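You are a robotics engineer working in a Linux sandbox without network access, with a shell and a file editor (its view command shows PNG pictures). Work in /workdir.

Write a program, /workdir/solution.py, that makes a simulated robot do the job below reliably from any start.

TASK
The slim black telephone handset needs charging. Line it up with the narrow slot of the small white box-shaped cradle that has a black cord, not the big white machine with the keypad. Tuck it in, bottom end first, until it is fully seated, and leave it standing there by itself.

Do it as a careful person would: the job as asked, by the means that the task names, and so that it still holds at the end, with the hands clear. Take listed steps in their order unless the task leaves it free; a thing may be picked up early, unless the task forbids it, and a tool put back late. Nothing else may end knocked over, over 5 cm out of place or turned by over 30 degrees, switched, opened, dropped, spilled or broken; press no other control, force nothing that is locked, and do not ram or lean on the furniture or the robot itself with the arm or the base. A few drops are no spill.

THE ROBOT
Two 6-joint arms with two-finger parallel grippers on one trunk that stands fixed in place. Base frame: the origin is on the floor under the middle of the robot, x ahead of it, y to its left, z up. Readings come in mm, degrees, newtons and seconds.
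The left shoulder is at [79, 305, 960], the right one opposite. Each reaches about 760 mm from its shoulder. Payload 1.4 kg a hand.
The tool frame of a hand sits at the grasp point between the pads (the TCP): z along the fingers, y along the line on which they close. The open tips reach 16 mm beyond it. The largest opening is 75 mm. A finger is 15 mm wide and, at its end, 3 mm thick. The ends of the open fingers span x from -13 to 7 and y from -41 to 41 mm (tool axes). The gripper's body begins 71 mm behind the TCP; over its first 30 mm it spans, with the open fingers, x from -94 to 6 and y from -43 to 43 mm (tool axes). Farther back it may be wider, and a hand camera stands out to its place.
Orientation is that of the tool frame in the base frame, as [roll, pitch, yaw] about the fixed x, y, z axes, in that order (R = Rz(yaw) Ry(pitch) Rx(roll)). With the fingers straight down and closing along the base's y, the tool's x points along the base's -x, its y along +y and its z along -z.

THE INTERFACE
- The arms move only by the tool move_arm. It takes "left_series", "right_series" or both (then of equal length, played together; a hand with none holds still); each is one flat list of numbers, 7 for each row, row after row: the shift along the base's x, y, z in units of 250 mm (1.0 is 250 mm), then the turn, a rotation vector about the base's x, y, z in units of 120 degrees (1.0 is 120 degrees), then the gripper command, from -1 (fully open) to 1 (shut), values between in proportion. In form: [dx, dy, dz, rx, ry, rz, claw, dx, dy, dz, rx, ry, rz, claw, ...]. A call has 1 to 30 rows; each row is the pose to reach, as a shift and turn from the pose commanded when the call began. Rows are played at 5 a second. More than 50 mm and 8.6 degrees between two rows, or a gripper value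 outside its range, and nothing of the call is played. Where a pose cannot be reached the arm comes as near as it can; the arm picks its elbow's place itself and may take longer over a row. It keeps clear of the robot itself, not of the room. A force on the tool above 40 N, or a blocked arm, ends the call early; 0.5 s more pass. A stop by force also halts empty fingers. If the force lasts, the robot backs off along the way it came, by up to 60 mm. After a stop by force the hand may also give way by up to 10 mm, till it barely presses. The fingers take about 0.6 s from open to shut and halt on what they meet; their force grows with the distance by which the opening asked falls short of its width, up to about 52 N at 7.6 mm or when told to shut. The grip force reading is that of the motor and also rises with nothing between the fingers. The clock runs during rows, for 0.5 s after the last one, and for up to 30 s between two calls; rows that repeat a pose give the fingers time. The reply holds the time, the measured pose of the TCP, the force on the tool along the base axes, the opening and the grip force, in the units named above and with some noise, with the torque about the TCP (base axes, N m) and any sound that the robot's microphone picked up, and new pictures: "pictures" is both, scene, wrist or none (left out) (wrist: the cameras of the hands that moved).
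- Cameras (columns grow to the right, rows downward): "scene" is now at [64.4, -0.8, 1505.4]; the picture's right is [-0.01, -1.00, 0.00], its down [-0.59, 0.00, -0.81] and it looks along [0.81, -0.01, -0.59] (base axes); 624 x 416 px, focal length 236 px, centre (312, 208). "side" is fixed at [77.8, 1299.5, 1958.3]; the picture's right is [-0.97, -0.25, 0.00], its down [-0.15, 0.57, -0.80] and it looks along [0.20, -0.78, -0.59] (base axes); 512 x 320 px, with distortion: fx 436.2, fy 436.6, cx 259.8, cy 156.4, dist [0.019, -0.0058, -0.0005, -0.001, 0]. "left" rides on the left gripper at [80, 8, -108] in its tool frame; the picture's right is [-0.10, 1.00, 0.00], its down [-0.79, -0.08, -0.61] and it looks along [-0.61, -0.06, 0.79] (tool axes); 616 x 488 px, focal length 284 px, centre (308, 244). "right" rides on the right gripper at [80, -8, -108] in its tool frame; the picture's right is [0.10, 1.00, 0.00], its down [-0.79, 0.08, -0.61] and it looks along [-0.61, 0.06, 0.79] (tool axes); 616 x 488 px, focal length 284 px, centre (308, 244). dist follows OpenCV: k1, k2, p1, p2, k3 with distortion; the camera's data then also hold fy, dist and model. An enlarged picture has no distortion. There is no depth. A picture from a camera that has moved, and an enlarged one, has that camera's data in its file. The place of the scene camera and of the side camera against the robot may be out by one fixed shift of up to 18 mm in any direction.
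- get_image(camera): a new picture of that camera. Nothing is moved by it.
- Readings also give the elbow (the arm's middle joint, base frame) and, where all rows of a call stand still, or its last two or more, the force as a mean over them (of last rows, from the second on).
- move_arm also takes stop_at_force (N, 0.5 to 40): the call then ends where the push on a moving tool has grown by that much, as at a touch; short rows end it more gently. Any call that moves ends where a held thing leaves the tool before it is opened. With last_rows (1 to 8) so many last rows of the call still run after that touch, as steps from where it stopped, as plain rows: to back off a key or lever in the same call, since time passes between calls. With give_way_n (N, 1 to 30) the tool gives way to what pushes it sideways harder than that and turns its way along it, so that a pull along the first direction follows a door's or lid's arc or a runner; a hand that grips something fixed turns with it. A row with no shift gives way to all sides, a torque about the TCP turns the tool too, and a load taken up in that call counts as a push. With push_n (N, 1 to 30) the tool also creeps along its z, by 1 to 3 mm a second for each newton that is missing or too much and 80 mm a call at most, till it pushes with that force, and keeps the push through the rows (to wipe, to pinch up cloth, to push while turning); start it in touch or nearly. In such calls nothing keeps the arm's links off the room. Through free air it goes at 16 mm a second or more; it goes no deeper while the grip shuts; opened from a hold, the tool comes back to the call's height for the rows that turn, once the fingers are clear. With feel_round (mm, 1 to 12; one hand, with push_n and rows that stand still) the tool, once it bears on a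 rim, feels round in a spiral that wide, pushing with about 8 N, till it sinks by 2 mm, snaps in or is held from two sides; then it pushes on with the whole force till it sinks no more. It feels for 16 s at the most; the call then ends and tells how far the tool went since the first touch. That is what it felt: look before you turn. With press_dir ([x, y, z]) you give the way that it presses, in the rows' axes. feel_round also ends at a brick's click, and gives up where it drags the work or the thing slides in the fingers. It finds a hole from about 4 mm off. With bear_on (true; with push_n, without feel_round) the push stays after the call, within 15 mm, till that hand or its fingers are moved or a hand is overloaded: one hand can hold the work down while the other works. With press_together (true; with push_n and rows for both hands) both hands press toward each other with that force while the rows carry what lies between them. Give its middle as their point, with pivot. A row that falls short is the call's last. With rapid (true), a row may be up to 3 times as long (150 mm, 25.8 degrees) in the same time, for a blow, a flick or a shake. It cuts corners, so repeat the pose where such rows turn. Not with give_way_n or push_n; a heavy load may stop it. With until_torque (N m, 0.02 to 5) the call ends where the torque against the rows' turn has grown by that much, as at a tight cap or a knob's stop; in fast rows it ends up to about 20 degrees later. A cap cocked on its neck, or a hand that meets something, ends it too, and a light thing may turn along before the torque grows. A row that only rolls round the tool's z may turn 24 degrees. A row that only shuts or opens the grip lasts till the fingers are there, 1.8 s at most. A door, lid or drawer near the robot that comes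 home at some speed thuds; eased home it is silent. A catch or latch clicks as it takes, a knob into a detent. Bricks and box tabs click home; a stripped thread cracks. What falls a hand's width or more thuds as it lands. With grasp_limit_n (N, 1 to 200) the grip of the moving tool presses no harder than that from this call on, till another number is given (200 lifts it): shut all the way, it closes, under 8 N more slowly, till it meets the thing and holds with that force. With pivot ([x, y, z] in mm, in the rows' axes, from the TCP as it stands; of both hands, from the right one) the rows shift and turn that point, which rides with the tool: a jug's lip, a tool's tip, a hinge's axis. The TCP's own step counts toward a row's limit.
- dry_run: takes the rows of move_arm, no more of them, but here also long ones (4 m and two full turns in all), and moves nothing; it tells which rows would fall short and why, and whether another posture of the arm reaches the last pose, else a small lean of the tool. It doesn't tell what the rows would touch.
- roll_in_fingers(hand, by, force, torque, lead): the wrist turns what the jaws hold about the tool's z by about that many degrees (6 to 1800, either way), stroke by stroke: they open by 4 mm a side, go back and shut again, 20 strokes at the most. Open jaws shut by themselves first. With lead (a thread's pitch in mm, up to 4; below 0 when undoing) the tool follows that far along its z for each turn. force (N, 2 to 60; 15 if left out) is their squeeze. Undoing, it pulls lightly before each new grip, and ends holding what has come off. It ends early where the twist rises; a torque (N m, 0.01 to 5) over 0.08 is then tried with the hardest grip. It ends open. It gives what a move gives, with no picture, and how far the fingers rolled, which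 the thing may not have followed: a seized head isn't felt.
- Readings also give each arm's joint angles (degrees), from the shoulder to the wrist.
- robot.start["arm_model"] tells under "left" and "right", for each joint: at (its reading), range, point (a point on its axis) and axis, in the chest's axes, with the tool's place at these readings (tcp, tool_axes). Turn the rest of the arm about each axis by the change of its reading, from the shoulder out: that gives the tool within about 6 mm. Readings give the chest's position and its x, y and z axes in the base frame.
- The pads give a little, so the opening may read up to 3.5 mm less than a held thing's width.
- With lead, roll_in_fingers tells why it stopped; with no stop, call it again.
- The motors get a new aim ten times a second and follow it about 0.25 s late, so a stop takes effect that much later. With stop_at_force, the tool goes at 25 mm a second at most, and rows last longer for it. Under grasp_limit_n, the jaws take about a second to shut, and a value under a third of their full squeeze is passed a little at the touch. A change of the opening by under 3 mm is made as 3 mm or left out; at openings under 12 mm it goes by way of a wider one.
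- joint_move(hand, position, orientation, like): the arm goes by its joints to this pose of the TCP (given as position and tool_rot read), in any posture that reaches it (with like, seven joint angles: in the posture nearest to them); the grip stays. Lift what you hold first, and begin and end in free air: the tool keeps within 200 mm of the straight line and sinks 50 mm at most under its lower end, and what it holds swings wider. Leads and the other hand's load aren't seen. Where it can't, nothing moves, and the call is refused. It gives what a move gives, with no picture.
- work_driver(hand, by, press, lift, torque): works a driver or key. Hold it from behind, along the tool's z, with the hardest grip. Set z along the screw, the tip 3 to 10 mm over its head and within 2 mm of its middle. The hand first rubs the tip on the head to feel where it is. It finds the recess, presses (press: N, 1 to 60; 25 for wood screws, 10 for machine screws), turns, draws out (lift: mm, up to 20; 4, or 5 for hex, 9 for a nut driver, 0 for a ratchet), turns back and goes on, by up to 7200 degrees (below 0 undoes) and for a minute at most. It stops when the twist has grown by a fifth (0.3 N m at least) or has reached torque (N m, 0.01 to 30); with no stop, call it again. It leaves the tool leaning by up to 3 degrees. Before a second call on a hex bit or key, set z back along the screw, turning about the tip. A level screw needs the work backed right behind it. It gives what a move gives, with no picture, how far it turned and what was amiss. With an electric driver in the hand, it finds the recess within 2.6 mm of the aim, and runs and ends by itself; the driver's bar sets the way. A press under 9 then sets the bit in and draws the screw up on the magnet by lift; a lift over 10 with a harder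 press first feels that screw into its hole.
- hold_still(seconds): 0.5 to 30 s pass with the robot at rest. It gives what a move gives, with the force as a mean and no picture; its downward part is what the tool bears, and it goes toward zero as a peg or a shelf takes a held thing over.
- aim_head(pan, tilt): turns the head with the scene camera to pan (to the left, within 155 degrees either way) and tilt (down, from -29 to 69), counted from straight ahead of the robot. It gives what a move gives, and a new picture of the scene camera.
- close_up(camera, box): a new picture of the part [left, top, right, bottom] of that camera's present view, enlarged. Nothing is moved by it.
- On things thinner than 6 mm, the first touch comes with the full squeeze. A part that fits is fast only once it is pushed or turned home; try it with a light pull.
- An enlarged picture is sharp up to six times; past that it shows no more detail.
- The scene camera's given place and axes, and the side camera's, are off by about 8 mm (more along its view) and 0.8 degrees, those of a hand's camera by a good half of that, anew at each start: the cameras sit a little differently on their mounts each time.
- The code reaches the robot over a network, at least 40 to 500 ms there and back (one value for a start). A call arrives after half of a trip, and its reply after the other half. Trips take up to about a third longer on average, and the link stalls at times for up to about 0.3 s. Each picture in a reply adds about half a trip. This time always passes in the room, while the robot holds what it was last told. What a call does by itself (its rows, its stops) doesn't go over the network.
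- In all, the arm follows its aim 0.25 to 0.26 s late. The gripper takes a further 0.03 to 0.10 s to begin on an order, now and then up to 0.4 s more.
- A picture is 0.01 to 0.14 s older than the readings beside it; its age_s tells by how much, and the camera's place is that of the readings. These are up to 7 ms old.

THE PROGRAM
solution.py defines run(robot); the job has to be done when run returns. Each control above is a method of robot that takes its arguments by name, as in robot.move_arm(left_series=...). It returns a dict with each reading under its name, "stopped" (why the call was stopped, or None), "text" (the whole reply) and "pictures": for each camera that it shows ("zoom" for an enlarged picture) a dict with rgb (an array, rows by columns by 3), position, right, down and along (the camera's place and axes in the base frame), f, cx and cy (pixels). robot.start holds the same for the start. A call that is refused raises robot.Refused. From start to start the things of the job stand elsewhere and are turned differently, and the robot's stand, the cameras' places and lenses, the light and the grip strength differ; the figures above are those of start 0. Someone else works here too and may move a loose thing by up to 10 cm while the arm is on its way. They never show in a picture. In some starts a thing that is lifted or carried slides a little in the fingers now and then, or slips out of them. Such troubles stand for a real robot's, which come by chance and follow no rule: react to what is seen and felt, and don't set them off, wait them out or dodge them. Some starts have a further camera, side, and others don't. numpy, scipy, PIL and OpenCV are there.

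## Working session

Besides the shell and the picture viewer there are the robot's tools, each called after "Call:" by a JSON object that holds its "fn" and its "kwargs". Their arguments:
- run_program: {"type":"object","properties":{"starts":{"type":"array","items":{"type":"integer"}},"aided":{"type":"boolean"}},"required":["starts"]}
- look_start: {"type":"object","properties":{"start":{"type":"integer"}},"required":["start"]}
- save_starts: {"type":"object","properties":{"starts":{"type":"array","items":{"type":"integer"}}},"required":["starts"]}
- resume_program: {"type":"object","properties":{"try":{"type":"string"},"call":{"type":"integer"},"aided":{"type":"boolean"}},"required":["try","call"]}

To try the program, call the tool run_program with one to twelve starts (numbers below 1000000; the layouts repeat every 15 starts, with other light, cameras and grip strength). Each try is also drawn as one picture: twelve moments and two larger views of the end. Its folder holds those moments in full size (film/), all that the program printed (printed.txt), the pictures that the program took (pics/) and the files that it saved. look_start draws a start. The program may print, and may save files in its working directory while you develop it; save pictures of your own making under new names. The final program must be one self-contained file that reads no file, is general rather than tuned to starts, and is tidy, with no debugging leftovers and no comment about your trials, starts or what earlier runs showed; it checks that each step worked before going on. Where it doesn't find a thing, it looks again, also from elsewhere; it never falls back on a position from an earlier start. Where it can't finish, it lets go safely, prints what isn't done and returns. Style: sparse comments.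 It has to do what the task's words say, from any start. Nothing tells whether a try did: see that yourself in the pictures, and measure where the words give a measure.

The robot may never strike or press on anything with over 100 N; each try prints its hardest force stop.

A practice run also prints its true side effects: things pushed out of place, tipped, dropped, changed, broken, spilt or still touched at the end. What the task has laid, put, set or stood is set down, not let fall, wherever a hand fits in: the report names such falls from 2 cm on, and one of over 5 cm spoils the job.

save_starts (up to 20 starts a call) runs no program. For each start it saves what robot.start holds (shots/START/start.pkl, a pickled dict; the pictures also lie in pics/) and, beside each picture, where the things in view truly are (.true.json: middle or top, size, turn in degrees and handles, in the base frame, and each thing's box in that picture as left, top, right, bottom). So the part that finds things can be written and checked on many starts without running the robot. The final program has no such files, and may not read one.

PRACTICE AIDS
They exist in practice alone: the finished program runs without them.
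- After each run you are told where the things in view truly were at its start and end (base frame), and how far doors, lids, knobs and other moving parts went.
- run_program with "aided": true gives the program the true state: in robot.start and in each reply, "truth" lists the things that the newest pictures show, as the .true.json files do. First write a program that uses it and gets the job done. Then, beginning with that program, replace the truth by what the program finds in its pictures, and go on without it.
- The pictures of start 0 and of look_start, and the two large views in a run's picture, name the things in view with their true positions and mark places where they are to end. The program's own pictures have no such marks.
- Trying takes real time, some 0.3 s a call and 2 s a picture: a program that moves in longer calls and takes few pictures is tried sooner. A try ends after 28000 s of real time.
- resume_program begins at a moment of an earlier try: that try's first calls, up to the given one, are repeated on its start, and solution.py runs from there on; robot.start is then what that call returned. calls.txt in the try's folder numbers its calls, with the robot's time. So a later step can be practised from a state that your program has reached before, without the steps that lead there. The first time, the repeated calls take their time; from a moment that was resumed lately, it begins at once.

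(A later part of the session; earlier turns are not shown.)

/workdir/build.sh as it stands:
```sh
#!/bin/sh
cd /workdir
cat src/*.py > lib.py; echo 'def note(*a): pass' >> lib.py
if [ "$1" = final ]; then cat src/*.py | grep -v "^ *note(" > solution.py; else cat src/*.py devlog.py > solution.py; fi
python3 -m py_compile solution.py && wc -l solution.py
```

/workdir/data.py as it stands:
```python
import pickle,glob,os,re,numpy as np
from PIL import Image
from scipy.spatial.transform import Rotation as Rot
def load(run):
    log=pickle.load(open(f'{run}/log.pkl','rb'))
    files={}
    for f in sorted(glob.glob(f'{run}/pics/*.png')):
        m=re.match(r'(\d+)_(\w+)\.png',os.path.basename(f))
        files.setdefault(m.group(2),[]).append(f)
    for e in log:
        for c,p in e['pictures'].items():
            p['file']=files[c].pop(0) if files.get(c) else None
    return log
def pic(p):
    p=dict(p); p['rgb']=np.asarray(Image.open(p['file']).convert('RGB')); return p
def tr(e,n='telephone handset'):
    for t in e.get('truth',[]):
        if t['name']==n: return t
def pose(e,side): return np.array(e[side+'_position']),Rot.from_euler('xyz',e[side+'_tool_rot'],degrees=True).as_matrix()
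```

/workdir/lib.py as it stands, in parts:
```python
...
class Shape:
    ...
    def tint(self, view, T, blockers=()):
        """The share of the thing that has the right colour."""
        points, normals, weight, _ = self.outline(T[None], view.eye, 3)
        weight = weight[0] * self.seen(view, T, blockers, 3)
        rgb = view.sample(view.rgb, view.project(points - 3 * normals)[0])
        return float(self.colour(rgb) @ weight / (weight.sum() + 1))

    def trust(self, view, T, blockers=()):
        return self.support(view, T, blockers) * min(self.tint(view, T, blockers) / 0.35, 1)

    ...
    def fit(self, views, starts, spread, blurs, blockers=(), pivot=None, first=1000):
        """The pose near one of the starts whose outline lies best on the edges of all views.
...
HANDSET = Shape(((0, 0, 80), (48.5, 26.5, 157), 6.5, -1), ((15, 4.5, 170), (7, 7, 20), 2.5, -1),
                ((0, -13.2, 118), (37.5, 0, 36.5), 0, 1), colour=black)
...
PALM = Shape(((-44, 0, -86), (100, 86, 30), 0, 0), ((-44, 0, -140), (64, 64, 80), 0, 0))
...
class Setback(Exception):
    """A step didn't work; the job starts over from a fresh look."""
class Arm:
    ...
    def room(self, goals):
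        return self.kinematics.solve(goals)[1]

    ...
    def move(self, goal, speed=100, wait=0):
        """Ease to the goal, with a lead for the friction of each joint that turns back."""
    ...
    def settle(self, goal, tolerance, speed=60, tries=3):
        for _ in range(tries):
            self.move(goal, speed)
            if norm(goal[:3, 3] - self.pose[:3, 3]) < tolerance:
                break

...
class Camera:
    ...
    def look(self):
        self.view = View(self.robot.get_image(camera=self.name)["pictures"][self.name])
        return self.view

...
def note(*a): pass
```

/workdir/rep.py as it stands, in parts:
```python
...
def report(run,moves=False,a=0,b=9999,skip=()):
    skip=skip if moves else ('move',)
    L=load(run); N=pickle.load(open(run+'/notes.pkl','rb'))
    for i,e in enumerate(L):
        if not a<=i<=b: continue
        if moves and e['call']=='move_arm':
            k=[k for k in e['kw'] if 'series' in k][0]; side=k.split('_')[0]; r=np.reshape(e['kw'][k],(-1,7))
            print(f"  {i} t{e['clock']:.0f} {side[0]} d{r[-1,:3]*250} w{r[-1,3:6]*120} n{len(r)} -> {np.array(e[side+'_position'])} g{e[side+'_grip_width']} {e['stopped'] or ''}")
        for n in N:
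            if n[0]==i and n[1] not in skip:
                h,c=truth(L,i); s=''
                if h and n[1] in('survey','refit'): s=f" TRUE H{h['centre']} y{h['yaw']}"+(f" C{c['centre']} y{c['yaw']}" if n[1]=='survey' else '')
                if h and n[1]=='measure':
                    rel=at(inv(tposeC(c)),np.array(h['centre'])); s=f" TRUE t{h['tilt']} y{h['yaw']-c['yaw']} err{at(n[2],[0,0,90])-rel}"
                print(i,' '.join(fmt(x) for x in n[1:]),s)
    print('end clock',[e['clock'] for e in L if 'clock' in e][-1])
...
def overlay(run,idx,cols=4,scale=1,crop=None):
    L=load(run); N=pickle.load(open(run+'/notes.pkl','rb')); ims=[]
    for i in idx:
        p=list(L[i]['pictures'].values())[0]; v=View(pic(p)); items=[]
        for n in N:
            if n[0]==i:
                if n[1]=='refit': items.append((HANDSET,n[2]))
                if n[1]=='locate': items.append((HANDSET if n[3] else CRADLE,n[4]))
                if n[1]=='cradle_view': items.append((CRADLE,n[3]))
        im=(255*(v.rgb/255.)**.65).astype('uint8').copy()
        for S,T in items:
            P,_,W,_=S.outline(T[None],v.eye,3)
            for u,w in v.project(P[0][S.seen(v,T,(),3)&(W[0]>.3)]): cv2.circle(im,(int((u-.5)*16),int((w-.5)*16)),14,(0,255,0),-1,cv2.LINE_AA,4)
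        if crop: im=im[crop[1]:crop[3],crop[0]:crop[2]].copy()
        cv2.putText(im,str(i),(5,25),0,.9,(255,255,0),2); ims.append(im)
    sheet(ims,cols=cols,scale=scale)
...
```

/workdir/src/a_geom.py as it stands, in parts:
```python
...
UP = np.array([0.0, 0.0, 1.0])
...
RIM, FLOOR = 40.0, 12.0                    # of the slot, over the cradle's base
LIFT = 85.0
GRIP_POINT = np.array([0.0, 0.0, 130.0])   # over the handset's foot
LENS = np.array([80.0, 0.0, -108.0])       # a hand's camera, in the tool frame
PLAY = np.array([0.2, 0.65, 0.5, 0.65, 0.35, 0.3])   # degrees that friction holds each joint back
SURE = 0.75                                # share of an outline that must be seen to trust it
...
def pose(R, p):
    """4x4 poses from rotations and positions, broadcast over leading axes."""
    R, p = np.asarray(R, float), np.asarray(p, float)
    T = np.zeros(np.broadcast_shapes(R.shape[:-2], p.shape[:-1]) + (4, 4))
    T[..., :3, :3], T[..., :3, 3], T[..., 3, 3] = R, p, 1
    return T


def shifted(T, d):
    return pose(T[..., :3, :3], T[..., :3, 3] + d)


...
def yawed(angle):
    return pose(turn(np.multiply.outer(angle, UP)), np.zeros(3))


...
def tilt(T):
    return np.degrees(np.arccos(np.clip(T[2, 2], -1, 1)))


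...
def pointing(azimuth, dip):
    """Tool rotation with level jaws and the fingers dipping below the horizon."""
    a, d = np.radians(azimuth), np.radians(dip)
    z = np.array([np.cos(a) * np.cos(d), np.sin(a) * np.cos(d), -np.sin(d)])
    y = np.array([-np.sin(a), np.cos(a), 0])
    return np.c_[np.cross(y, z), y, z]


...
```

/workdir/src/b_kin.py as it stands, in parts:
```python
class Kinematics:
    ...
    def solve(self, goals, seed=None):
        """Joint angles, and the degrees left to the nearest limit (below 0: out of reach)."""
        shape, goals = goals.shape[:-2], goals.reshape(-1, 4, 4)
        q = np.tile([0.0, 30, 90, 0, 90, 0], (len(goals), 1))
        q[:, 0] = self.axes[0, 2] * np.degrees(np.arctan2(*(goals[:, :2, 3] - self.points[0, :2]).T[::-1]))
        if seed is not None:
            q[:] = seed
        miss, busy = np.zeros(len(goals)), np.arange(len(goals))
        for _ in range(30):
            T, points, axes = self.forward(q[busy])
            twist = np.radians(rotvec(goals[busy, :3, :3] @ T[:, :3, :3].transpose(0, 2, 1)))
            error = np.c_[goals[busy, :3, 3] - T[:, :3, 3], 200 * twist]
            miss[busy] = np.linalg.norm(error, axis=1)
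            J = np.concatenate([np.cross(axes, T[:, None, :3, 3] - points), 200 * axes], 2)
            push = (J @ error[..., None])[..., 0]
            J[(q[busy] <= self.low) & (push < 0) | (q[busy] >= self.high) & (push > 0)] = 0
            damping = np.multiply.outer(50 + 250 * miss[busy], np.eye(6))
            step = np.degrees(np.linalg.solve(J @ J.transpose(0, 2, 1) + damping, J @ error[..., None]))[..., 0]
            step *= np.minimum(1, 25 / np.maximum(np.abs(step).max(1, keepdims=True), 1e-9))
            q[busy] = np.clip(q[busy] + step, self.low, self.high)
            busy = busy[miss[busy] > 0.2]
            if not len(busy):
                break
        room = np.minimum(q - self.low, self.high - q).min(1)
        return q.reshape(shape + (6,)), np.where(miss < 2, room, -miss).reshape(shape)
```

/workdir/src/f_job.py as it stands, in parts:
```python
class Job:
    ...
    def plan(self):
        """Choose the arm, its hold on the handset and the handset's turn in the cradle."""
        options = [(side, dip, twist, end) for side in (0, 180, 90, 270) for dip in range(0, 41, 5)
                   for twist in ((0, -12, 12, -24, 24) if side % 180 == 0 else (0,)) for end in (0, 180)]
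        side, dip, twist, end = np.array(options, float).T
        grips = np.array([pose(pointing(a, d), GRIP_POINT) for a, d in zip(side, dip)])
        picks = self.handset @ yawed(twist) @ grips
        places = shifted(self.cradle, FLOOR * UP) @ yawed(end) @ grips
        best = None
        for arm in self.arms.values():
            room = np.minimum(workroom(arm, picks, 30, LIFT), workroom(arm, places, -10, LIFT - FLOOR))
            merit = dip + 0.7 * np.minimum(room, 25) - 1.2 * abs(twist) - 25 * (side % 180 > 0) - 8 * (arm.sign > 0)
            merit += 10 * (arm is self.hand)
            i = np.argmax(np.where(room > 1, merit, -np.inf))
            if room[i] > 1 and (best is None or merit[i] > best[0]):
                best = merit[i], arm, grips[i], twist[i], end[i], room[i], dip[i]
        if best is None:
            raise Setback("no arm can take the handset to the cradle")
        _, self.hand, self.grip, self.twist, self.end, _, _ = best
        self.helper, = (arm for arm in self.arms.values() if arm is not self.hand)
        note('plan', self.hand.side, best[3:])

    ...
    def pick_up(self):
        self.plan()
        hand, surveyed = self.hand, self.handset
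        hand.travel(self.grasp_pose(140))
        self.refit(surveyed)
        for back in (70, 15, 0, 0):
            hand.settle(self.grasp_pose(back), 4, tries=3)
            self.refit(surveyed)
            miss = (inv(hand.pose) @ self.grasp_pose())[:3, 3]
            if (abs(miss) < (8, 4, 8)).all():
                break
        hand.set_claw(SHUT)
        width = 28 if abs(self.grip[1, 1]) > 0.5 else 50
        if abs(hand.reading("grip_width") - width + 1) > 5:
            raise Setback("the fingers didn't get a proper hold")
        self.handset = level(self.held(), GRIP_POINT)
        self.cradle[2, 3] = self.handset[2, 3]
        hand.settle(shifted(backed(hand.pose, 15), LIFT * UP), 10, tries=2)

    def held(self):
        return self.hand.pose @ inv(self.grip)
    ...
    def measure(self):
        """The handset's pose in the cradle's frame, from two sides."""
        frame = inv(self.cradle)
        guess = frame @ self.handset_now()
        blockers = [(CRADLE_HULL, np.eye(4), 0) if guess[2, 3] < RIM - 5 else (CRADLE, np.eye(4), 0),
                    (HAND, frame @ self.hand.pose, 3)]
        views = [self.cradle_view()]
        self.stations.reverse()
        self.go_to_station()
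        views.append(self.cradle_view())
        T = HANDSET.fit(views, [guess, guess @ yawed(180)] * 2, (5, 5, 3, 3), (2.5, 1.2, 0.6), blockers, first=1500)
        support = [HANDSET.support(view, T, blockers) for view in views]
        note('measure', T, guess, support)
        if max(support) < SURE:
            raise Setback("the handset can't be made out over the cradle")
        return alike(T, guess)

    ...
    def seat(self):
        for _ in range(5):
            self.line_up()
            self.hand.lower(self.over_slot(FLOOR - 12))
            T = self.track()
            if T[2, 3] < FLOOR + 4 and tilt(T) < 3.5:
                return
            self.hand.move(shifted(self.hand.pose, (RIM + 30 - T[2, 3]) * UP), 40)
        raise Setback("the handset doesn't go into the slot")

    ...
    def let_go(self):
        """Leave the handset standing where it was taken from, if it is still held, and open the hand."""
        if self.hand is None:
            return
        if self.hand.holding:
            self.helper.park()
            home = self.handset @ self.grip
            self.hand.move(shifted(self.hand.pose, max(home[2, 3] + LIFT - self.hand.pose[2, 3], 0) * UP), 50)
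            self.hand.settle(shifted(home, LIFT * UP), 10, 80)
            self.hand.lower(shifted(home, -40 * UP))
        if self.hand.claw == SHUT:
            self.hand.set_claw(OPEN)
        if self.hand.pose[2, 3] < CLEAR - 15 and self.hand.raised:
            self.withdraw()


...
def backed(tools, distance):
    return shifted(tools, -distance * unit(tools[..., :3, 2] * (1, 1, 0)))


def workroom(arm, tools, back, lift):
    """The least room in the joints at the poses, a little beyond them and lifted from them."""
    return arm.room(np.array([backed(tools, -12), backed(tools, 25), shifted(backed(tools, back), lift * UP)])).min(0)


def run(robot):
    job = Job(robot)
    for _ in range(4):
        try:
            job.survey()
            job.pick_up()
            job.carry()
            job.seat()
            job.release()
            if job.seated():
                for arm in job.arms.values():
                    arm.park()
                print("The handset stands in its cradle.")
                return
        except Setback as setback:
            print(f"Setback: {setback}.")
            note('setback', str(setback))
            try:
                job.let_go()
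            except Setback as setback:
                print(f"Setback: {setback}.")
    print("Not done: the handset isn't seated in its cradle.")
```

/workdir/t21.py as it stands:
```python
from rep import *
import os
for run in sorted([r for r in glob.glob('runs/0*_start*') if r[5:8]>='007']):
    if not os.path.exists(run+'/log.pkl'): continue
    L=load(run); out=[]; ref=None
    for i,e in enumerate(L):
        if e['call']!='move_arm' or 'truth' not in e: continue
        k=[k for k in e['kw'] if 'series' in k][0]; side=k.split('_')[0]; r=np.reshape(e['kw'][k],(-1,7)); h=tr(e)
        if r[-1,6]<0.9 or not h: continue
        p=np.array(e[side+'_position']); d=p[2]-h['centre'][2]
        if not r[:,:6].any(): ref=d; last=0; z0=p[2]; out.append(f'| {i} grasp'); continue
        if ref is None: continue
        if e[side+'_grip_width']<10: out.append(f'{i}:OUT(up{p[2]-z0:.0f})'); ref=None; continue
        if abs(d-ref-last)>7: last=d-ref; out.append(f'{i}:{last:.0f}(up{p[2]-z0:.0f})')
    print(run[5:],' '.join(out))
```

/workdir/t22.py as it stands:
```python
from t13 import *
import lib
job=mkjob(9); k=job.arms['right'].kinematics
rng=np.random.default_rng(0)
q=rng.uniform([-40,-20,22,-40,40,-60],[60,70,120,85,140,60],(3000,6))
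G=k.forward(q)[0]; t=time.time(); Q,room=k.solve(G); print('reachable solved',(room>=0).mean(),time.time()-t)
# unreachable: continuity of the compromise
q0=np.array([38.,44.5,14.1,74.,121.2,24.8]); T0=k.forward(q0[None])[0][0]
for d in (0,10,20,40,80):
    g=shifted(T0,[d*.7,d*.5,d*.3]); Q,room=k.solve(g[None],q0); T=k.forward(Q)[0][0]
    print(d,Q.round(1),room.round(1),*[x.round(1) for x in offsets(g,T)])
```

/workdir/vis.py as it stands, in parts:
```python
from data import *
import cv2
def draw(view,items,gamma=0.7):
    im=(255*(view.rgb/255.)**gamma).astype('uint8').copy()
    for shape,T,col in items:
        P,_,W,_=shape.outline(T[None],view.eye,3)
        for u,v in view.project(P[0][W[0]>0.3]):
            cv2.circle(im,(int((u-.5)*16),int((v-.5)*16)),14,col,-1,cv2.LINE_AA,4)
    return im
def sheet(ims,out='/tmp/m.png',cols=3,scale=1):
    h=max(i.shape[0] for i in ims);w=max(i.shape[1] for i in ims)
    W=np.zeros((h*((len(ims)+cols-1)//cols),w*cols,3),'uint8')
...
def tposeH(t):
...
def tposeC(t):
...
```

```bash
cd /workdir && python3 - <<'E'
s=open('src/b_kin.py').read()
s=s.replace("q[:] = seed","q[:] = np.clip(seed, self.low, self.high)")
open('src/b_kin.py','w').write(s)
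s=open('src/a_geom.py').read()
s=s.replace("GRIP_POINT = np.array([0.0, 0.0, 130.0])   # over the handset's foot\n","")
open('src/a_geom.py','w').write(s)

s=open('src/f_job.py').read()
s=s.replace('''for dip in range(0, 41, 5)''','''for dip in range(0, 31, 5)''')
s=s.replace('''grips = np.array([pose(pointing(a, d), GRIP_POINT) for a, d in zip(side, dip)])''','''grips = np.array([side_grip(a, d) for a, d in zip(side, dip)])''')
s=s.replace('''room = np.minimum(workroom(arm, picks, 30, LIFT), workroom(arm, places, -10, LIFT - FLOOR))''','''room = np.minimum(workroom(arm, picks), workroom(arm, places))''')
a=s.index('def workroom('); b=s.index('def run(')
s=s[:a]+'''def side_grip(side, dip):
    """A hold on the standing handset, as near to its middle as the camera under the hand allows."""
    R = pointing(side, dip)
    return pose(R, np.clip(65 - (R @ LENS)[2], 100, 135) * UP)


def workroom(arm, tools):
    """The least room in the joints a little short of the poses, beyond them and lifted from them."""
    return arm.room(np.array([backed(tools, -20), backed(tools, 25), shifted(tools, (LIFT + 10) * UP)])).min(0)


'''+s[b:]
s=s.replace('''        hand.settle(shifted(backed(hand.pose, 15), LIFT * UP), 10, tries=2)

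''','''        self.lift()

    def lift(self):
        """Raise the handset's foot well over the cradle's rim, however it slides in the fingers."""
        for _ in range(4):
            missing = self.cradle[2, 3] + LIFT - self.held()[2, 3]
            if missing < 15:
                return
            self.hand.settle(shifted(self.hand.pose, missing * UP), 12, tries=2)
            self.check_hold()
        raise Setback("the handset can't be lifted clear")

    def check_hold(self):
        view, palm, held = self.cameras[self.hand.side].look(), [(PALM, self.hand.pose, 2)], self.held()
        starts = [shifted(held, -slide * held[:3, 2]) @ yawed(angle) for slide in (0, 15, 30, 45) for angle in (0, 180)]
        T = HANDSET.fit([view], starts, (4, 6, 2, 2), (3, 1.5, 0.8), palm, self.grip_point, 1500)
        slide = (held - T)[:3, 3] @ held[:3, 2]
        note('hold', T, HANDSET.support(view, T, palm), HANDSET.tint(view, T, palm), slide)
        if HANDSET.trust(view, T, palm) > SURE and slide > 8:
            self.grip = shifted(self.grip, slide * UP)

    @property
    def grip_point(self):
        return self.grip[:3, 3]

''')
s=s.replace("GRIP_POINT","self.grip_point")
s=s.replace('''        T = HANDSET.fit(views, [guess, guess @ yawed(180)] * 2, (5, 5, 3, 3), (2.5, 1.2, 0.6), blockers, first=1500)
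        support = [HANDSET.support(view, T, blockers) for view in views]
        note('measure', T, guess, support)
        if max(support) < SURE:
''','''        starts = [guess, guess @ yawed(180)]
        for spread in ((5, 5, 3, 3), (15, 12, 4, 4)):
            T = HANDSET.fit(views, starts * 2, spread, (3, 1.5, 0.7), blockers, first=2000)
            support = [HANDSET.support(view, T, blockers) for view in views]
            starts.append(T)
            if min(support) > 0.85:
                break
        note('measure', T, guess, support)
        if np.mean(support) < 0.6:
''')
s=s.replace("if T[2, 3] < FLOOR + 4 and tilt(T) < 3.5:","if T[2, 3] < FLOOR + 9 and tilt(T) < 3.5:")
s=s.replace('''            home = self.handset @ self.grip
            self.hand.move(shifted(self.hand.pose, max(home[2, 3] + LIFT - self.hand.pose[2, 3], 0) * UP), 50)
''','''            self.lift()
            home = self.handset @ self.grip
''')
open('src/f_job.py','w').write(s)
s=open('rep.py').read()
s=s.replace("if n[1]=='refit': items","if n[1] in('refit','hold'): items").replace("n[1] in('survey','refit')","n[1] in('survey','refit','hold')")
open('rep.py','w').write(s)
E
./build.sh; python3 t22.py; cat t12.py; python3 t12.py
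```

```text
905 solution.py
reachable solved 0.9916666666666667 0.21602201461791992
0 [[ 38.   40.6  22.   69.8 121.2  24.7]] [0.] [-0.3 -0.2 -0.4] [ 0.1 -0.2  0.1]
10 [[ 38.   41.   22.   68.  121.1  24.1]] [-5.9] [-1.9 -1.8 -2.6] [ 0.4 -1.2  0.4]
20 [[ 37.9  41.4  22.   66.3 121.   23.5]] [-10.9] [-3.5 -3.3 -4.7] [ 0.8 -2.2  0.8]
40 [[ 37.8  42.2  22.   62.8 120.8  22.2]] [-21.1] [-6.9 -6.3 -9. ] [ 1.5 -4.2  1.5]
80 [[ 37.7  43.9  22.   55.7 120.3  19.8]] [-41.6] [-14.4 -12.7 -17.3] [ 2.9 -8.4  2.9]
from vis import *
import lib,time
from lib import *
lib.note=lambda *a: print('   ',str(a).replace('np.float64','').replace('array',''))
np.set_printoptions(suppress=True,precision=0)
class R: pass
for k in range(15):
    s=pickle.load(open(f'shots/{k}/start.pkl','rb')); r=R(); r.start=s
    import json
    t={}
    for f in glob.glob(f'shots/{k}/**/*.true.json',recursive=True):
        j=json.load(open(f)); j=j if isinstance(j,list) else j.get('things',j)
        for x in j: t[x['name']]=x
    job=Job(r); job.handset=tposeH(t['telephone handset']); job.cradle=tposeC(t['phone cradle'])
    t0=time.time(); print(k,job.handset[:2,3],t['telephone handset']['yaw'],job.cradle[:2,3])
    job.plan(); t1=time.time(); job.choose_stations(); 
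print(t1-t0,time.time()-t1)
0 [527. -73.] -137.0 [ 600. -160.]
    ('plan', 'right', ((0.0), (180.0), (34.35481853640371), (30.0)))
    ('stations', ([110.,  21., 560.,  32.]), ([155.,  21., 560.,   0.]), (22.827943345229755), (24.23085430806215), (45.0))
1 [582. -81.] -49.0 [ 559. -149.]
    ('plan', 'right', ((0.0), (0.0), (33.34892398713577), (30.0)))
    ('stations', ([105.,  21., 560.,  32.]), ([150.,  25., 490.,   0.]), (16.1260160815811), (25.89226168645112), (45.0))
2 [621. 118.] -22.0 [550. -60.]
    ('plan', 'left', ((0.0), (0.0), (21.68997686166071), (15.0)))
    ('stations', ([115.,  25., 490., -32.]), ([150.,  25., 490., -32.]), (5.301701382008332), (20.552008283975155), (35.0))
3 [635. -12.] -104.0 [ 550. -210.]
    ('plan', 'right', ((0.0), (180.0), (9.794767193254831), (0.0)))
    ('stations', ([105.,  21., 560.,  32.]), ([145.,  21., 560.,   0.]), (24.16824120388967), (28.45417393457003), (40.0))
4 [558. -18.] -141.0 [ 550. -160.]
    ('plan', 'right', ((0.0), (180.0), (34.452187477723506), (30.0)))
    ('stations', ([105.,  21., 560.,  32.]), ([150.,  21., 560.,   0.]), (18.985516978598767), (22.750948587647336), (45.0))
5 [ 698. -158.] 179.0 [ 600. -210.]
    ('plan', 'right', ((0.0), (180.0), (22.405307709219926), (15.0)))
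    ('stations', ([110.,  21., 560.,  16.]), ([150.,  21., 560.,   0.]), (17.810541400772564), (28.866792758888764), (40.0))
6 [547. -15.] 40.0 [ 550. -160.]
    ('plan', 'right', ((0.0), (0.0), (37.85936914798574), (30.0)))
    ('stations', ([105.,  21., 560.,  32.]), ([150.,  21., 560.,   0.]), (18.924193768118357), (22.778396115059344), (45.0))
7 [534. 158.] 81.0 [ 550. -110.]
    ('plan', 'right', ((0.0), (0.0), (22.750419931697934), (0.0)))
    ('stations', ([110.,  25., 490.,  32.]), ([145.,  21., 560.,   0.]), (19.90970504027274), (24.944790124640583), (35.0))
8 [616. 120.] -13.0 [550. -60.]
    ('plan', 'left', ((0.0), (0.0), (21.691152863059145), (15.0)))
    ('stations', ([115.,  25., 490., -32.]), ([150.,  25., 490., -32.]), (5.199384685495872), (20.48502234949096), (35.0))
9 [549. -25.] 1.0 [ 550. -110.]
    ('plan', 'right', ((0.0), (0.0), (27.99076748007608), (30.0)))
    ('stations', ([110.,  25., 490.,  32.]), ([155.,  21., 560., -16.]), (19.875007156336352), (24.621565397569846), (45.0))
10 [621.  70.] 52.0 [ 600. -210.]
    ('plan', 'right', ((0.0), (0.0), (24.389607718710764), (5.0)))
    ('stations', ([110.,  21., 560.,  16.]), ([150.,  21., 560.,   0.]), (17.795364618720342), (28.828156264429246), (40.0))
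11 [593. 154.] 135.0 [ 550. -110.]
    ('plan', 'left', ((0.0), (180.0), (27.56950029235977), (0.0)))
    ('stations', ([120.,  25., 490., -32.]), ([145.,  25., 490., -16.]), (4.807606450521163), (16.47884572064889), (25.0))
12 [437. -73.] 78.0 [ 550. -110.]
    ('plan', 'right', ((0.0), (0.0), (31.60731432655364), (30.0)))
    ('stations', ([110.,  25., 490.,  32.]), ([155.,  21., 560., -16.]), (19.789845101093476), (24.597605460555577), (45.0))
13 [582.  76.] -137.0 [ 550. -160.]
    ('plan', 'right', ((0.0), (180.0), (22.265096070898565), (20.0)))
    ('stations', ([105.,  21., 560.,  32.]), ([150.,  21., 560.,   0.]), (19.013837579388408), (22.760865965192757), (45.0))
14 [589.  85.] 33.0 [ 550. -160.]
    ('plan', 'right', ((0.0), (0.0), (25.766924789491902), (15.0)))
    ('stations', ([105.,  21., 560.,  32.]), ([150.,  21., 560.,   0.]), (18.9713915582154), (22.79340561888472), (45.0))
0.3148648738861084 0.8173551559448242
```

Call:
{"fn": "run_program", "kwargs": {"starts": [45,51,56,54,58,63], "aided": true}}

```text
start 45: the program ran to its end; ended at 236 s after 148 calls; force stops 0; side effects: none; picture: runs/012_start45/film.png
truly, at the start (base frame, mm): telephone handset middle [527.0, -73.0, 1005.0], turned -137.0 degrees; phone cradle slot top [600.0, -160.0, 926.0], turned 90.0 degrees; amber tumbler middle [435.0, 230.0, 965.0], turned -2.0 degrees; phone cradle middle [600.0, -160.0, 935.0], turned 0.0 degrees; tissue box middle [530.0, 450.0, 1005.0], turned -88.0 degrees; trail mix pouch middle [530.0, 260.0, 1000.0], turned -35.0 degrees; phone cradle cord middle [705.0, -234.0, 839.0]; phone cradle plug middle [700.0, -212.0, 800.0], turned 0.0 degrees; candy dish cover middle [440.0, 50.0, 945.0], turned -2.0 degrees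; dog treat bag middle [680.0, -340.0, 615.0], turned -20.0 degrees; end cupboard left door middle [409.0, 390.0, 493.0], turned to 0.0 degrees (shut 0.0, open 100.0); recipe box middle [560.0, 690.0, 943.0], turned -90.0 degrees; recipe box lid middle [559.0, 690.0, 984.0], turned to -0.0 degrees (shut 0.0, open 105.0); glasses case middle [700.0, 220.0, 926.0], turned -80.0 degrees; glasses case lid middle [700.0, 220.0, 952.0], turned to -0.0 degrees (shut 0.0, open 105.0)
truly, at the end (base frame, mm): telephone handset middle [604.0, -163.0, 1017.0], turned 180.0 degrees; phone cradle slot top [600.0, -160.0, 926.0], turned 90.0 degrees; trail mix pouch middle [530.0, 260.0, 1000.0], turned -35.0 degrees; amber tumbler middle [435.0, 230.0, 965.0], turned -2.0 degrees; tissue box middle [530.0, 450.0, 1005.0], turned -88.0 degrees; phone cradle middle [600.0, -160.0, 935.0], turned 0.0 degrees; candy dish cover middle [440.0, 50.0, 945.0], turned -2.0 degrees; recipe box lid middle [559.0, 690.0, 984.0], turned to -0.0 degrees (shut 0.0, open 105.0); stud finder middle [740.0, 420.0, 1000.0], turned -60.0 degrees
truly, parts that move: end cupboard left door turns from 0 (shut) to 100 (open) degrees: 0 at the start, 0 to 0 on the way, 0 at the end; recipe box lid turns from 0 (shut) to 105 (open) degrees: -0 at the start, -0 to -0 on the way, -0 at the end; glasses case lid turns from 0 (shut) to 105 (open) degrees: -0 at the start, -0 to -0 on the way, -0 at the end; blind vane turns from -15 (shut) to 60 (open) degrees: 0 at the start, 0 to 0 on the way, 0 at the end; card index box lid turns from 0 (shut) to 105 (open) degrees: -0 at the start, -0 to -0 on the way, -0 at the end
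Setback: the handset can't be made out over the cradle.
The handset stands in its cradle.

start 51: the program ran to its end; ended at 119 s after 71 calls; force stops 0; side effects: none; picture: runs/012_start51/film.png
truly, at the start (base frame, mm): telephone handset middle [547.0, -15.0, 1005.0], turned 40.0 degrees; phone cradle slot top [550.0, -160.0, 926.0], turned 90.0 degrees; phone cradle middle [550.0, -160.0, 935.0], turned 0.0 degrees; tissue box middle [480.0, 450.0, 1005.0], turned -88.0 degrees; phone cradle cord middle [655.0, -234.0, 839.0]; phone cradle plug middle [650.0, -212.0, 800.0], turned 0.0 degrees; amber tumbler middle [385.0, 230.0, 965.0], turned -2.0 degrees; trail mix pouch middle [480.0, 260.0, 1000.0], turned -35.0 degrees; cork coaster middle [385.0, 730.0, 919.0], turned 9.0 degrees; candy dish cover middle [390.0, 50.0, 945.0], turned -2.0 degrees; recipe box lid middle [509.0, 690.0, 984.0], turned to -0.0 degrees (shut 0.0, open 105.0); dog treat bag middle [630.0, -340.0, 615.0], turned -20.0 degrees; recipe box middle [510.0, 690.0, 943.0], turned -90.0 degrees
truly, at the end (base frame, mm): telephone handset middle [554.0, -160.0, 1017.0], turned 0.0 degrees; phone cradle slot top [550.0, -160.0, 926.0], turned 90.0 degrees; trail mix pouch middle [480.0, 260.0, 1000.0], turned -35.0 degrees; tissue box middle [480.0, 450.0, 1005.0], turned -88.0 degrees; amber tumbler middle [385.0, 230.0, 965.0], turned -2.0 degrees; phone cradle middle [550.0, -160.0, 935.0], turned 0.0 degrees; stud finder middle [690.0, 420.0, 1000.0], turned -60.0 degrees; recipe box lid middle [509.0, 690.0, 984.0], turned to -0.0 degrees (shut 0.0, open 105.0); candy dish cover middle [390.0, 50.0, 945.0], turned -2.0 degrees; glasses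 case lid middle [650.0, 220.0, 952.0], turned to -0.0 degrees (shut 0.0, open 105.0); recipe box middle [510.0, 690.0, 943.0], turned -90.0 degrees; card index box lid middle [660.0, 650.0, 1062.0], turned to -0.0 degrees (shut 0.0, open 105.0); glasses case middle [650.0, 220.0, 926.0], turned -80.0 degrees
truly, parts that move: recipe box lid turns from 0 (shut) to 105 (open) degrees: -0 at the start, -0 to -0 on the way, -0 at the end; glasses case lid turns from 0 (shut) to 105 (open) degrees: -0 at the start, -0 to -0 on the way, -0 at the end; card index box lid turns from 0 (shut) to 105 (open) degrees: -0 at the start, -0 to -0 on the way, -0 at the end; blind vane turns from -15 (shut) to 60 (open) degrees: 0 at the start, 0 to 0 on the way, 0 at the end
The handset stands in its cradle.

start 56: the program ran to its end; ended at 148 s after 72 calls; force stops 0; side effects: trail mix pouch tipped; trail mix pouch was pushed out of place; picture: runs/012_start56/film.png
truly, at the start (base frame, mm): telephone handset middle [593.0, 154.0, 1005.0], turned 135.0 degrees; phone cradle slot top [550.0, -110.0, 926.0], turned 90.0 degrees; phone cradle middle [550.0, -110.0, 935.0], turned 0.0 degrees; amber tumbler middle [385.0, 280.0, 965.0], turned -2.0 degrees; tissue box middle [480.0, 500.0, 1005.0], turned -88.0 degrees; phone cradle cord middle [655.0, -184.0, 839.0]; trail mix pouch middle [480.0, 310.0, 1000.0], turned -35.0 degrees; phone cradle plug middle [650.0, -162.0, 800.0], turned 0.0 degrees; dog treat bag middle [630.0, -290.0, 615.0], turned -20.0 degrees; cork coaster middle [385.0, 780.0, 919.0], turned 9.0 degrees; recipe box lid middle [509.0, 740.0, 984.0], turned to -0.0 degrees (shut 0.0, open 105.0); recipe box middle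 [510.0, 740.0, 943.0], turned -90.0 degrees; candy dish cover middle [390.0, 100.0, 945.0], turned -2.0 degrees
truly, at the end (base frame, mm): telephone handset middle [597.0, 139.0, 1005.0], turned 121.0 degrees; phone cradle slot top [550.0, -110.0, 926.0], turned 90.0 degrees; trail mix pouch middle [600.0, 225.0, 965.0], turned 153.0 degrees; phone cradle middle [550.0, -110.0, 935.0], turned 0.0 degrees; glasses case lid middle [679.0, 274.0, 952.0], turned to -0.0 degrees (shut 0.0, open 105.0); toy flower middle [800.0, 238.0, 1043.0], turned -60.0 degrees; phone cradle cord middle [655.0, -184.0, 839.0]; phone cradle plug middle [650.0, -162.0, 800.0], turned 0.0 degrees; glasses case middle [679.0, 275.0, 926.0], turned -60.0 degrees; amber tumbler middle [385.0, 280.0, 965.0], turned -2.0 degrees; mints pouch middle [845.0, 170.0, 1019.0], turned -90.0 degrees; candy dish cover middle [390.0, 100.0, 945.0], turned -2.0 degrees; odds basket middle [820.0, 200.0, 975.0], turned -90.0 degrees; stud finder middle [690.0, 470.0, 1000.0], turned -60.0 degrees; dog treat bag middle [630.0, -290.0, 615.0], turned -20.0 degrees; tissue box middle [480.0, 500.0, 1005.0], turned -88.0 degrees
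truly, parts that move: recipe box lid turns from 0 (shut) to 105 (open) degrees: -0 at the start, -0 to -0 on the way, -0 at the end; card index box lid turns from 0 (shut) to 105 (open) degrees: -0 at the start, -0 to -0 on the way, -0 at the end; glasses case lid turns from 0 (shut) to 105 (open) degrees: -0 at the start, -0 to -0 on the way, -0 at the end
Setback: the handset slipped out of the fingers.
Setback: the left arm stopped: stopped in row 7 (left hand): the arm was blocked (hand on something outside); the commanded pose is now the measured one.
Setback: the left arm stopped: stopped in row 4 (left hand): the arm was blocked (hand on something outside); the commanded pose is now the measured one.
Setback: the left arm stopped: stopped in row 4 (left hand): the arm was blocked (hand on something outside); the commanded pose is now the measured one.
Not done: the handset isn't seated in its cradle.

start 54: the program ran to its end; ended at 121 s after 67 calls; force stops 0; side effects: none; picture: runs/012_start54/film.png
truly, at the start (base frame, mm): telephone handset middle [549.0, -25.0, 1005.0], turned 1.0 degrees; phone cradle slot top [550.0, -110.0, 926.0], turned 90.0 degrees; phone cradle middle [550.0, -110.0, 935.0], turned 0.0 degrees; amber tumbler middle [385.0, 280.0, 965.0], turned -2.0 degrees; tissue box middle [480.0, 500.0, 1005.0], turned -88.0 degrees; phone cradle cord middle [655.0, -184.0, 839.0]; trail mix pouch middle [480.0, 310.0, 1000.0], turned -35.0 degrees; phone cradle plug middle [650.0, -162.0, 800.0], turned 0.0 degrees; dog treat bag middle [630.0, -290.0, 615.0], turned -20.0 degrees; cork coaster middle [385.0, 780.0, 919.0], turned 9.0 degrees; recipe box lid middle [509.0, 740.0, 984.0], turned to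 -0.0 degrees (shut 0.0, open 105.0); recipe box middle [510.0, 740.0, 943.0], turned -90.0 degrees; candy dish cover middle [390.0, 100.0, 945.0], turned -2.0 degrees
truly, at the end (base frame, mm): telephone handset middle [554.0, -111.0, 1017.0], turned 0.0 degrees; phone cradle slot top [550.0, -110.0, 926.0], turned 90.0 degrees; trail mix pouch middle [480.0, 310.0, 1000.0], turned -35.0 degrees; amber tumbler middle [385.0, 280.0, 965.0], turned -2.0 degrees; tissue box middle [480.0, 500.0, 1005.0], turned -88.0 degrees; candy dish cover middle [390.0, 100.0, 945.0], turned -2.0 degrees; glasses case lid middle [650.0, 270.0, 952.0], turned to -0.0 degrees (shut 0.0, open 105.0); stud finder middle [690.0, 470.0, 1000.0], turned -60.0 degrees; phone cradle middle [550.0, -110.0, 935.0], turned 0.0 degrees; glasses case middle [650.0, 270.0, 926.0], turned -80.0 degrees
truly, parts that move: recipe box lid turns from 0 (shut) to 105 (open) degrees: -0 at the start, -0 to -0 on the way, -0 at the end; glasses case lid turns from 0 (shut) to 105 (open) degrees: -0 at the start, -0 to -0 on the way, -0 at the end; card index box lid turns from 0 (shut) to 105 (open) degrees: -0 at the start, -0 to -0 on the way, -0 at the end; blind vane turns from -15 (shut) to 60 (open) degrees: 0 at the start, 0 to 0 on the way, 0 at the end
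The handset stands in its cradle.

start 58: the program ran to its end; ended at 117 s after 66 calls; force stops 0; side effects: none; picture: runs/012_start58/film.png
truly, at the start (base frame, mm): telephone handset middle [582.0, 76.0, 1005.0], turned -137.0 degrees; phone cradle slot top [550.0, -160.0, 926.0], turned 90.0 degrees; phone cradle middle [550.0, -160.0, 935.0], turned 0.0 degrees; tissue box middle [480.0, 450.0, 1005.0], turned -88.0 degrees; phone cradle cord middle [655.0, -234.0, 839.0]; phone cradle plug middle [650.0, -212.0, 800.0], turned 0.0 degrees; amber tumbler middle [385.0, 230.0, 965.0], turned -2.0 degrees; trail mix pouch middle [480.0, 260.0, 1000.0], turned -35.0 degrees; cork coaster middle [385.0, 730.0, 919.0], turned 9.0 degrees; candy dish cover middle [390.0, 50.0, 945.0], turned -2.0 degrees; recipe box lid middle [509.0, 690.0, 984.0], turned to -0.0 degrees (shut 0.0, open 105.0); dog treat bag middle [630.0, -340.0, 615.0], turned -20.0 degrees; recipe box middle [510.0, 690.0, 943.0], turned -90.0 degrees
truly, at the end (base frame, mm): telephone handset middle [554.0, -161.0, 1017.0], turned 179.0 degrees; phone cradle slot top [550.0, -160.0, 926.0], turned 89.0 degrees; trail mix pouch middle [480.0, 260.0, 1000.0], turned -35.0 degrees; tissue box middle [480.0, 450.0, 1005.0], turned -88.0 degrees; amber tumbler middle [385.0, 230.0, 965.0], turned -2.0 degrees; stud finder middle [690.0, 420.0, 1000.0], turned -60.0 degrees; phone cradle middle [550.0, -160.0, 935.0], turned -1.0 degrees; recipe box lid middle [509.0, 690.0, 984.0], turned to -0.0 degrees (shut 0.0, open 105.0); candy dish cover middle [390.0, 50.0, 945.0], turned -2.0 degrees; glasses case lid middle [650.0, 220.0, 952.0], turned to -0.0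 degrees (shut 0.0, open 105.0); card index box lid middle [660.0, 650.0, 1062.0], turned to -0.0 degrees (shut 0.0, open 105.0); recipe box middle [510.0, 690.0, 943.0], turned -90.0 degrees
truly, parts that move: recipe box lid turns from 0 (shut) to 105 (open) degrees: -0 at the start, -0 to -0 on the way, -0 at the end; glasses case lid turns from 0 (shut) to 105 (open) degrees: -0 at the start, -0 to -0 on the way, -0 at the end; card index box lid turns from 0 (shut) to 105 (open) degrees: -0 at the start, -0 to -0 on the way, -0 at the end; blind vane turns from -15 (shut) to 60 (open) degrees: 0 at the start, 0 to 0 on the way, 0 at the end
The handset stands in its cradle.

start 63: the program ran to its end; ended at 147 s after 63 calls; force stops 0; side effects: none; picture: runs/012_start63/film.png
truly, at the start (base frame, mm): telephone handset middle [635.0, -12.0, 1005.0], turned -104.0 degrees; phone cradle slot top [550.0, -210.0, 926.0], turned 90.0 degrees; tissue box middle [480.0, 400.0, 1005.0], turned -88.0 degrees; phone cradle middle [550.0, -210.0, 935.0], turned 0.0 degrees; cork coaster middle [385.0, 680.0, 919.0], turned 9.0 degrees; phone cradle cord middle [655.0, -284.0, 839.0]; recipe box lid middle [509.0, 640.0, 984.0], turned to -0.0 degrees (shut 0.0, open 105.0); amber tumbler middle [385.0, 180.0, 965.0], turned -2.0 degrees; recipe box middle [510.0, 640.0, 943.0], turned -90.0 degrees; trail mix pouch middle [480.0, 210.0, 1000.0], turned -35.0 degrees; dog treat bag middle [630.0, -390.0, 615.0], turned -20.0 degrees; candy dish cover middle [390.0, 0.0, 945.0], turned -2.0 degrees; card index box lid middle [660.0, 600.0, 1062.0], turned to -0.0 degrees (shut 0.0, open 105.0)
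truly, at the end (base frame, mm): telephone handset middle [554.0, -212.0, 1017.0], turned 180.0 degrees; phone cradle slot top [550.0, -210.0, 926.0], turned 90.0 degrees; tissue box middle [480.0, 400.0, 1005.0], turned -88.0 degrees; trail mix pouch middle [480.0, 210.0, 1000.0], turned -35.0 degrees; amber tumbler middle [385.0, 180.0, 965.0], turned -2.0 degrees; phone cradle middle [550.0, -210.0, 935.0], turned 0.0 degrees; recipe box lid middle [509.0, 640.0, 984.0], turned to -0.0 degrees (shut 0.0, open 105.0); stud finder middle [690.0, 370.0, 1000.0], turned -60.0 degrees; recipe box middle [510.0, 640.0, 943.0], turned -90.0 degrees; card index box lid middle [660.0, 600.0, 1062.0], turned to -0.0 degrees (shut 0.0, open 105.0)
truly, parts that move: recipe box lid turns from 0 (shut) to 105 (open) degrees: -0 at the start, -0 to -0 on the way, -0 at the end; card index box lid turns from 0 (shut) to 105 (open) degrees: -0 at the start, -0 to -0 on the way, -0 at the end; glasses case lid turns from 0 (shut) to 105 (open) degrees: -0 at the start, -0 to -0 on the way, -0 at the end
The handset stands in its cradle.
```

```bash
cd /workdir && python3 t21.py | tail -6; python3 rep.py runs/012_start45 | cut -c1-190 | grep -v cradle_view | head -24; python3 rep.py runs/012_start56 m 0 45| cut -c1-170 | grep -v "^[0-9]* move"
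```

```text
012_start45 | 21 grasp 76:7(up47) | 108 grasp
012_start51 | 19 grasp
012_start54 | 19 grasp
012_start56 | 18 grasp 19:OUT(up80)
012_start58 | 20 grasp
012_start63 | 18 grasp
4 locate scene True <534.8 -67.2 899.2 y-138 t0.6,1.2> 0.89 0.68 
5 locate scene True <472.8 -68.6 914.5 y171 t-0.4,0.8> 0.69 0.90 
6 locate scene True <528.7 -303.4 910.9 y-28 t-0.6,0.7> 0.78 0.37 
7 locate scene False <604.9 -155.4 902.6 y-0 t0.6,-0.2> 0.93 0.83 
7 survey <532.0 -66.9 915.0 y-138 t0.0,0.0> <604.9 -155.4 915.0 y-0 t0.0,0.0>  TRUE H[527.0, -73.0, 1005.0] y-137.0 C[600.0, -160.0, 935.0] y0.0
7 plan right [0.00 180.00 31.19 30.00] 
12 refit <534.6 -53.5 927.6 y-135 t-0.9,1.9> 0.97 1.00  TRUE H[527.0, -73.0, 1005.0] y-137.0
14 refit <537.2 -53.5 929.1 y-141 t2.9,-1.5> 1.00 0.99  TRUE H[527.0, -73.0, 1005.0] y-137.0
17 refit <529.7 -64.3 933.6 y39 t-3.1,3.1> 0.96 0.99  TRUE H[527.0, -73.0, 1005.0] y-137.0
20 refit <535.6 -52.4 930.6 y-135 t3.4,-1.5> 0.95 0.92  TRUE H[529.0, -72.0, 1006.0] y-137.0
24 hold <530.4 -61.4 1007.2 y40 t-2.7,3.4> 0.93 0.96 11.99  TRUE H[529.0, -71.0, 1090.0] y-139.0
25 stations [110.  21. 490.  32.] [155.  21. 560.   0.] 19.49 19.96 45.00 
31 locate left False <613.8 -169.4 936.0 y1 t-1.4,-0.6> 0.97 0.98 
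31 rough <613.8 -169.4 936.0 y1 t-1.4,-0.6> <598.4 -164.7 1036.4 y-180 t0.8,2.6> 0.63 
38 locate left False <608.0 -170.8 937.6 y2 t-3.6,-0.1> 0.90 0.85 
39 locate left False <625.7 -178.7 929.0 y100 t6.0,-5.7> 0.66 0.85 
40 locate left False <611.9 -172.6 935.9 y2 t-3.7,-0.4> 0.91 0.84 
41 measure <-5.9 4.9 59.3 y179 t-1.2,2.5> <-0.3 -0.6 59.9 y180 t-0.3,0.3> [0.75 0.94]  TRUE t3 y180.0 err[ 0.1 -0.2 -0.8]
46 measure <-1.5 0.4 60.3 y1 t-0.5,-0.6> <-1.8 1.3 61.7 y180 t0.2,0.1> [0.99 0.72]  TRUE t1 y-180.0 err[-0.5  0.2 -0.7]
61 measure <3.2 -1.1 14.8 y179 t-0.3,-0.9> <2.9 0.1 10.5 y180 t0.2,-0.9> [0.53 0.65]  TRUE t1 y179.0 err[-0.3  0.3  2.8]
61 setback the handset can't be made out over the cradle 
65 hold <610.9 -156.1 1008.5 y-4 t1.0,3.1> 0.97 0.97 -0.28  TRUE H[604.0, -161.0, 1087.0] y179.0
94 locate scene True <541.9 -59.0 897.7 y-140 t0.7,1.5> 0.95 0.66 
95 locate scene False <604.5 -155.2 902.9 y-1 t0.7,-0.2> 0.94 0.85 
4 locate scene True <583.8 158.9 906.7 y135 t-0.5,0.7> 0.94 0.99 
5 locate scene False <539.0 -107.3 913.5 y1 t0.3,-0.4> 0.94 0.98 
5 survey <577.7 157.0 915.0 y135 t0.0,0.0> <539.0 -107.3 915.0 y1 t0.0,0.0>  TRUE H[593.0, 154.0, 1005.0] y135.0 C[550.0, -110.0, 935.0] y0.0
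5 plan left [0.00 180.00 19.81 5.00] 
  6 t15 l d[ 93.2  -0.2 173. ] w[  0.4 -51.7  -0.7] n11 -> [ 329.3  461.  1203.3] g75.0 
  7 t18 l d[ 180.9 -237.4  -49.4] w[-15.  -30.6 -43.4] n12 -> [ 508.   227.  1167.9] g75.0 
  8 t20 l d[ -0.4  -0.2 -18.9] w[ 0.7 -0.7 -0.6] n4 -> [ 508.5  226.2 1166.6] g75.0 
9 refit <577.7 164.9 917.9 y134 t2.5,2.2> 1.00 0.99  TRUE H[593.0, 154.0, 1005.0] y135.0
  10 t24 l d[ 42.1 -31.  -58.4] w[-0.6  3.3  0.8] n7 -> [ 549.3  195.7 1085.6] g75.0 
  11 t25 l d[-4.6 -1.7 26.8] w[ 0.9 -4.7  0.1] n2 -> [ 547.9  194.9 1099.7] g75.0 
12 refit <585.5 160.2 921.1 y138 t0.4,0.7> 0.99 0.99  TRUE H[593.0, 154.0, 1005.0] y135.0
  13 t30 l d[ 33.7 -28.4 -44.2] w[-0.3  0.9 -0.3] n5 -> [ 577.6  165.8 1062.5] g75.0 
  14 t31 l d[2.9 4.6 4.2] w[-0.3 -0.5  0.6] n2 -> [ 581.4  168.4 1068.3] g75.0 
15 refit <592.1 159.6 921.0 y-38 t0.5,0.6> 1.00 0.99  TRUE H[593.0, 154.0, 1005.0] y135.0
  16 t35 l d[ 11.6 -12.8 -12.3] w[ 0.7 -0.2 -0.8] n2 -> [ 591.9  156.4 1053.9] g75.0 
17 refit <590.5 159.3 922.7 y-39 t1.0,1.0> 1.00 0.99  TRUE H[593.0, 154.0, 1005.0] y135.0
  18 t39 l d[0. 0. 0.] w[0. 0. 0.] n5 -> [ 593.5  156.1 1054.6] g27.6 
  19 t42 l d[-5.4  0.4 92.1] w[-0.  0.  0.] n8 -> [ 592.5  156.4 1134.9] g0.0 stopped in row 8 (left hand): the held thing left the tool; the commanded pose is now the me
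19 setback the handset slipped out of the fingers 
  20 t44 l d[0. 0. 0.] w[0. 0. 0.] n5 -> [ 592.6  156.6 1135. ] g74.8 
  21 t47 l d[-249.   226.4   58.9] w[13.5 34.1 43.6] n12 -> [ 342.3  379.6 1193.5] g74.8 
25 locate scene True <585.3 143.6 907.5 y121 t-0.4,1.2> 0.95 0.95 
26 locate scene False <538.6 -107.1 914.0 y1 t0.3,-0.5> 0.94 0.98 
26 survey <579.4 141.9 915.0 y121 t0.0,0.0> <538.6 -107.1 915.0 y1 t0.0,0.0>  TRUE H[597.0, 139.0, 1005.0] y121.0 C[550.0, -110.0, 935.0] y0.0
26 plan left [0.00 180.00 20.19 5.00] 
  27 t61 l d[ 183.9 -158.2  -20. ] w[-18.2 -33.8 -58. ] n14 -> [ 524.4  227.7 1178. ] g74.8 
  28 t63 l d[  4.4  -0.1 -35.1] w[0.5 1.3 1.1] n4 -> [ 530.6  228.2 1166.8] g74.8 
29 refit <579.4 158.1 917.9 y118 t0.3,0.2> 0.97 0.99  TRUE H[597.0, 139.0, 1005.0] y121.0
  30 t66 l d[ 23.3 -28.8 -64.4] w[-0.9  4.5 -0.1] n7 -> [ 555.3  202.7 1159.6] g74.8 
  31 t68 l d[ -2.5  -3.1 -60.2] w[-0.7 11.8 -0.3] n6 -> [ 564.5  202.9 1135.8] g74.8 
  32 t70 l d[-12.   -4.4 -33.1] w[-0.4  5.4 -1.3] n3 -> [ 564.2  202.9 1129. ] g74.8 
33 refit <582.7 142.0 903.1 y119 t-1.1,2.1> 0.99 0.99  TRUE H[597.0, 139.0, 1005.0] y121.0
  34 t74 l d[ 21.3 -48.2 -76.4] w[-0.5  3.6  0.4] n8 -> [ 592.6  169.9 1159.5] g74.8 stopped in row 7 (left hand): the arm was blocked (hand on something outside); the co
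34 setback the left arm stopped: stopped in row 7 (left hand): the arm was blocked (hand on something outside); the commanded pose is now the measured one 
  35 t78 l d[-256.7  211.9   43.8] w[ 3.6 53.9 62.7] n17 -> [ 334.6  383.2 1177.6] g74.8 
39 locate scene True <584.8 143.3 908.1 y121 t-0.5,1.1> 0.97 0.96 
40 locate scene False <538.3 -107.1 914.3 y1 t0.2,-0.4> 0.94 0.98 
40 survey <579.2 141.7 915.0 y121 t0.0,0.0> <538.3 -107.1 915.0 y1 t0.0,0.0>  TRUE H[597.0, 139.0, 1005.0] y121.0 C[550.0, -110.0, 935.0] y0.0
40 plan left [0.00 180.00 20.32 5.00] 
  41 t91 l d[ 191.2 -160.5   -4.5] w[-13.7 -39.4 -59.9] n15 -> [ 523.2  225.2 1173.4] g74.8 
  42 t93 l d[  5.5   2.7 -34.9] w[0.8 0.7 1.1] n4 -> [ 528.2  228.  1144.5] g74.8 
43 refit <590.8 136.4 921.9 y121 t-1.8,-0.4> 1.00 0.96  TRUE H[597.0, 139.0, 1005.0] y121.0
  44 t96 l d[ 38.  -45.1 -28.2] w[-0.6 -1.3 -0.1] n6 -> [ 566.   184.1 1110.1] g74.8 
  45 t97 l d[ -5.2  -1.1 -14.6] w[ 0.4  2.2 -0.2] n2 -> [ 564.9  181.  1105.2] g74.8 
end clock 147.4
```

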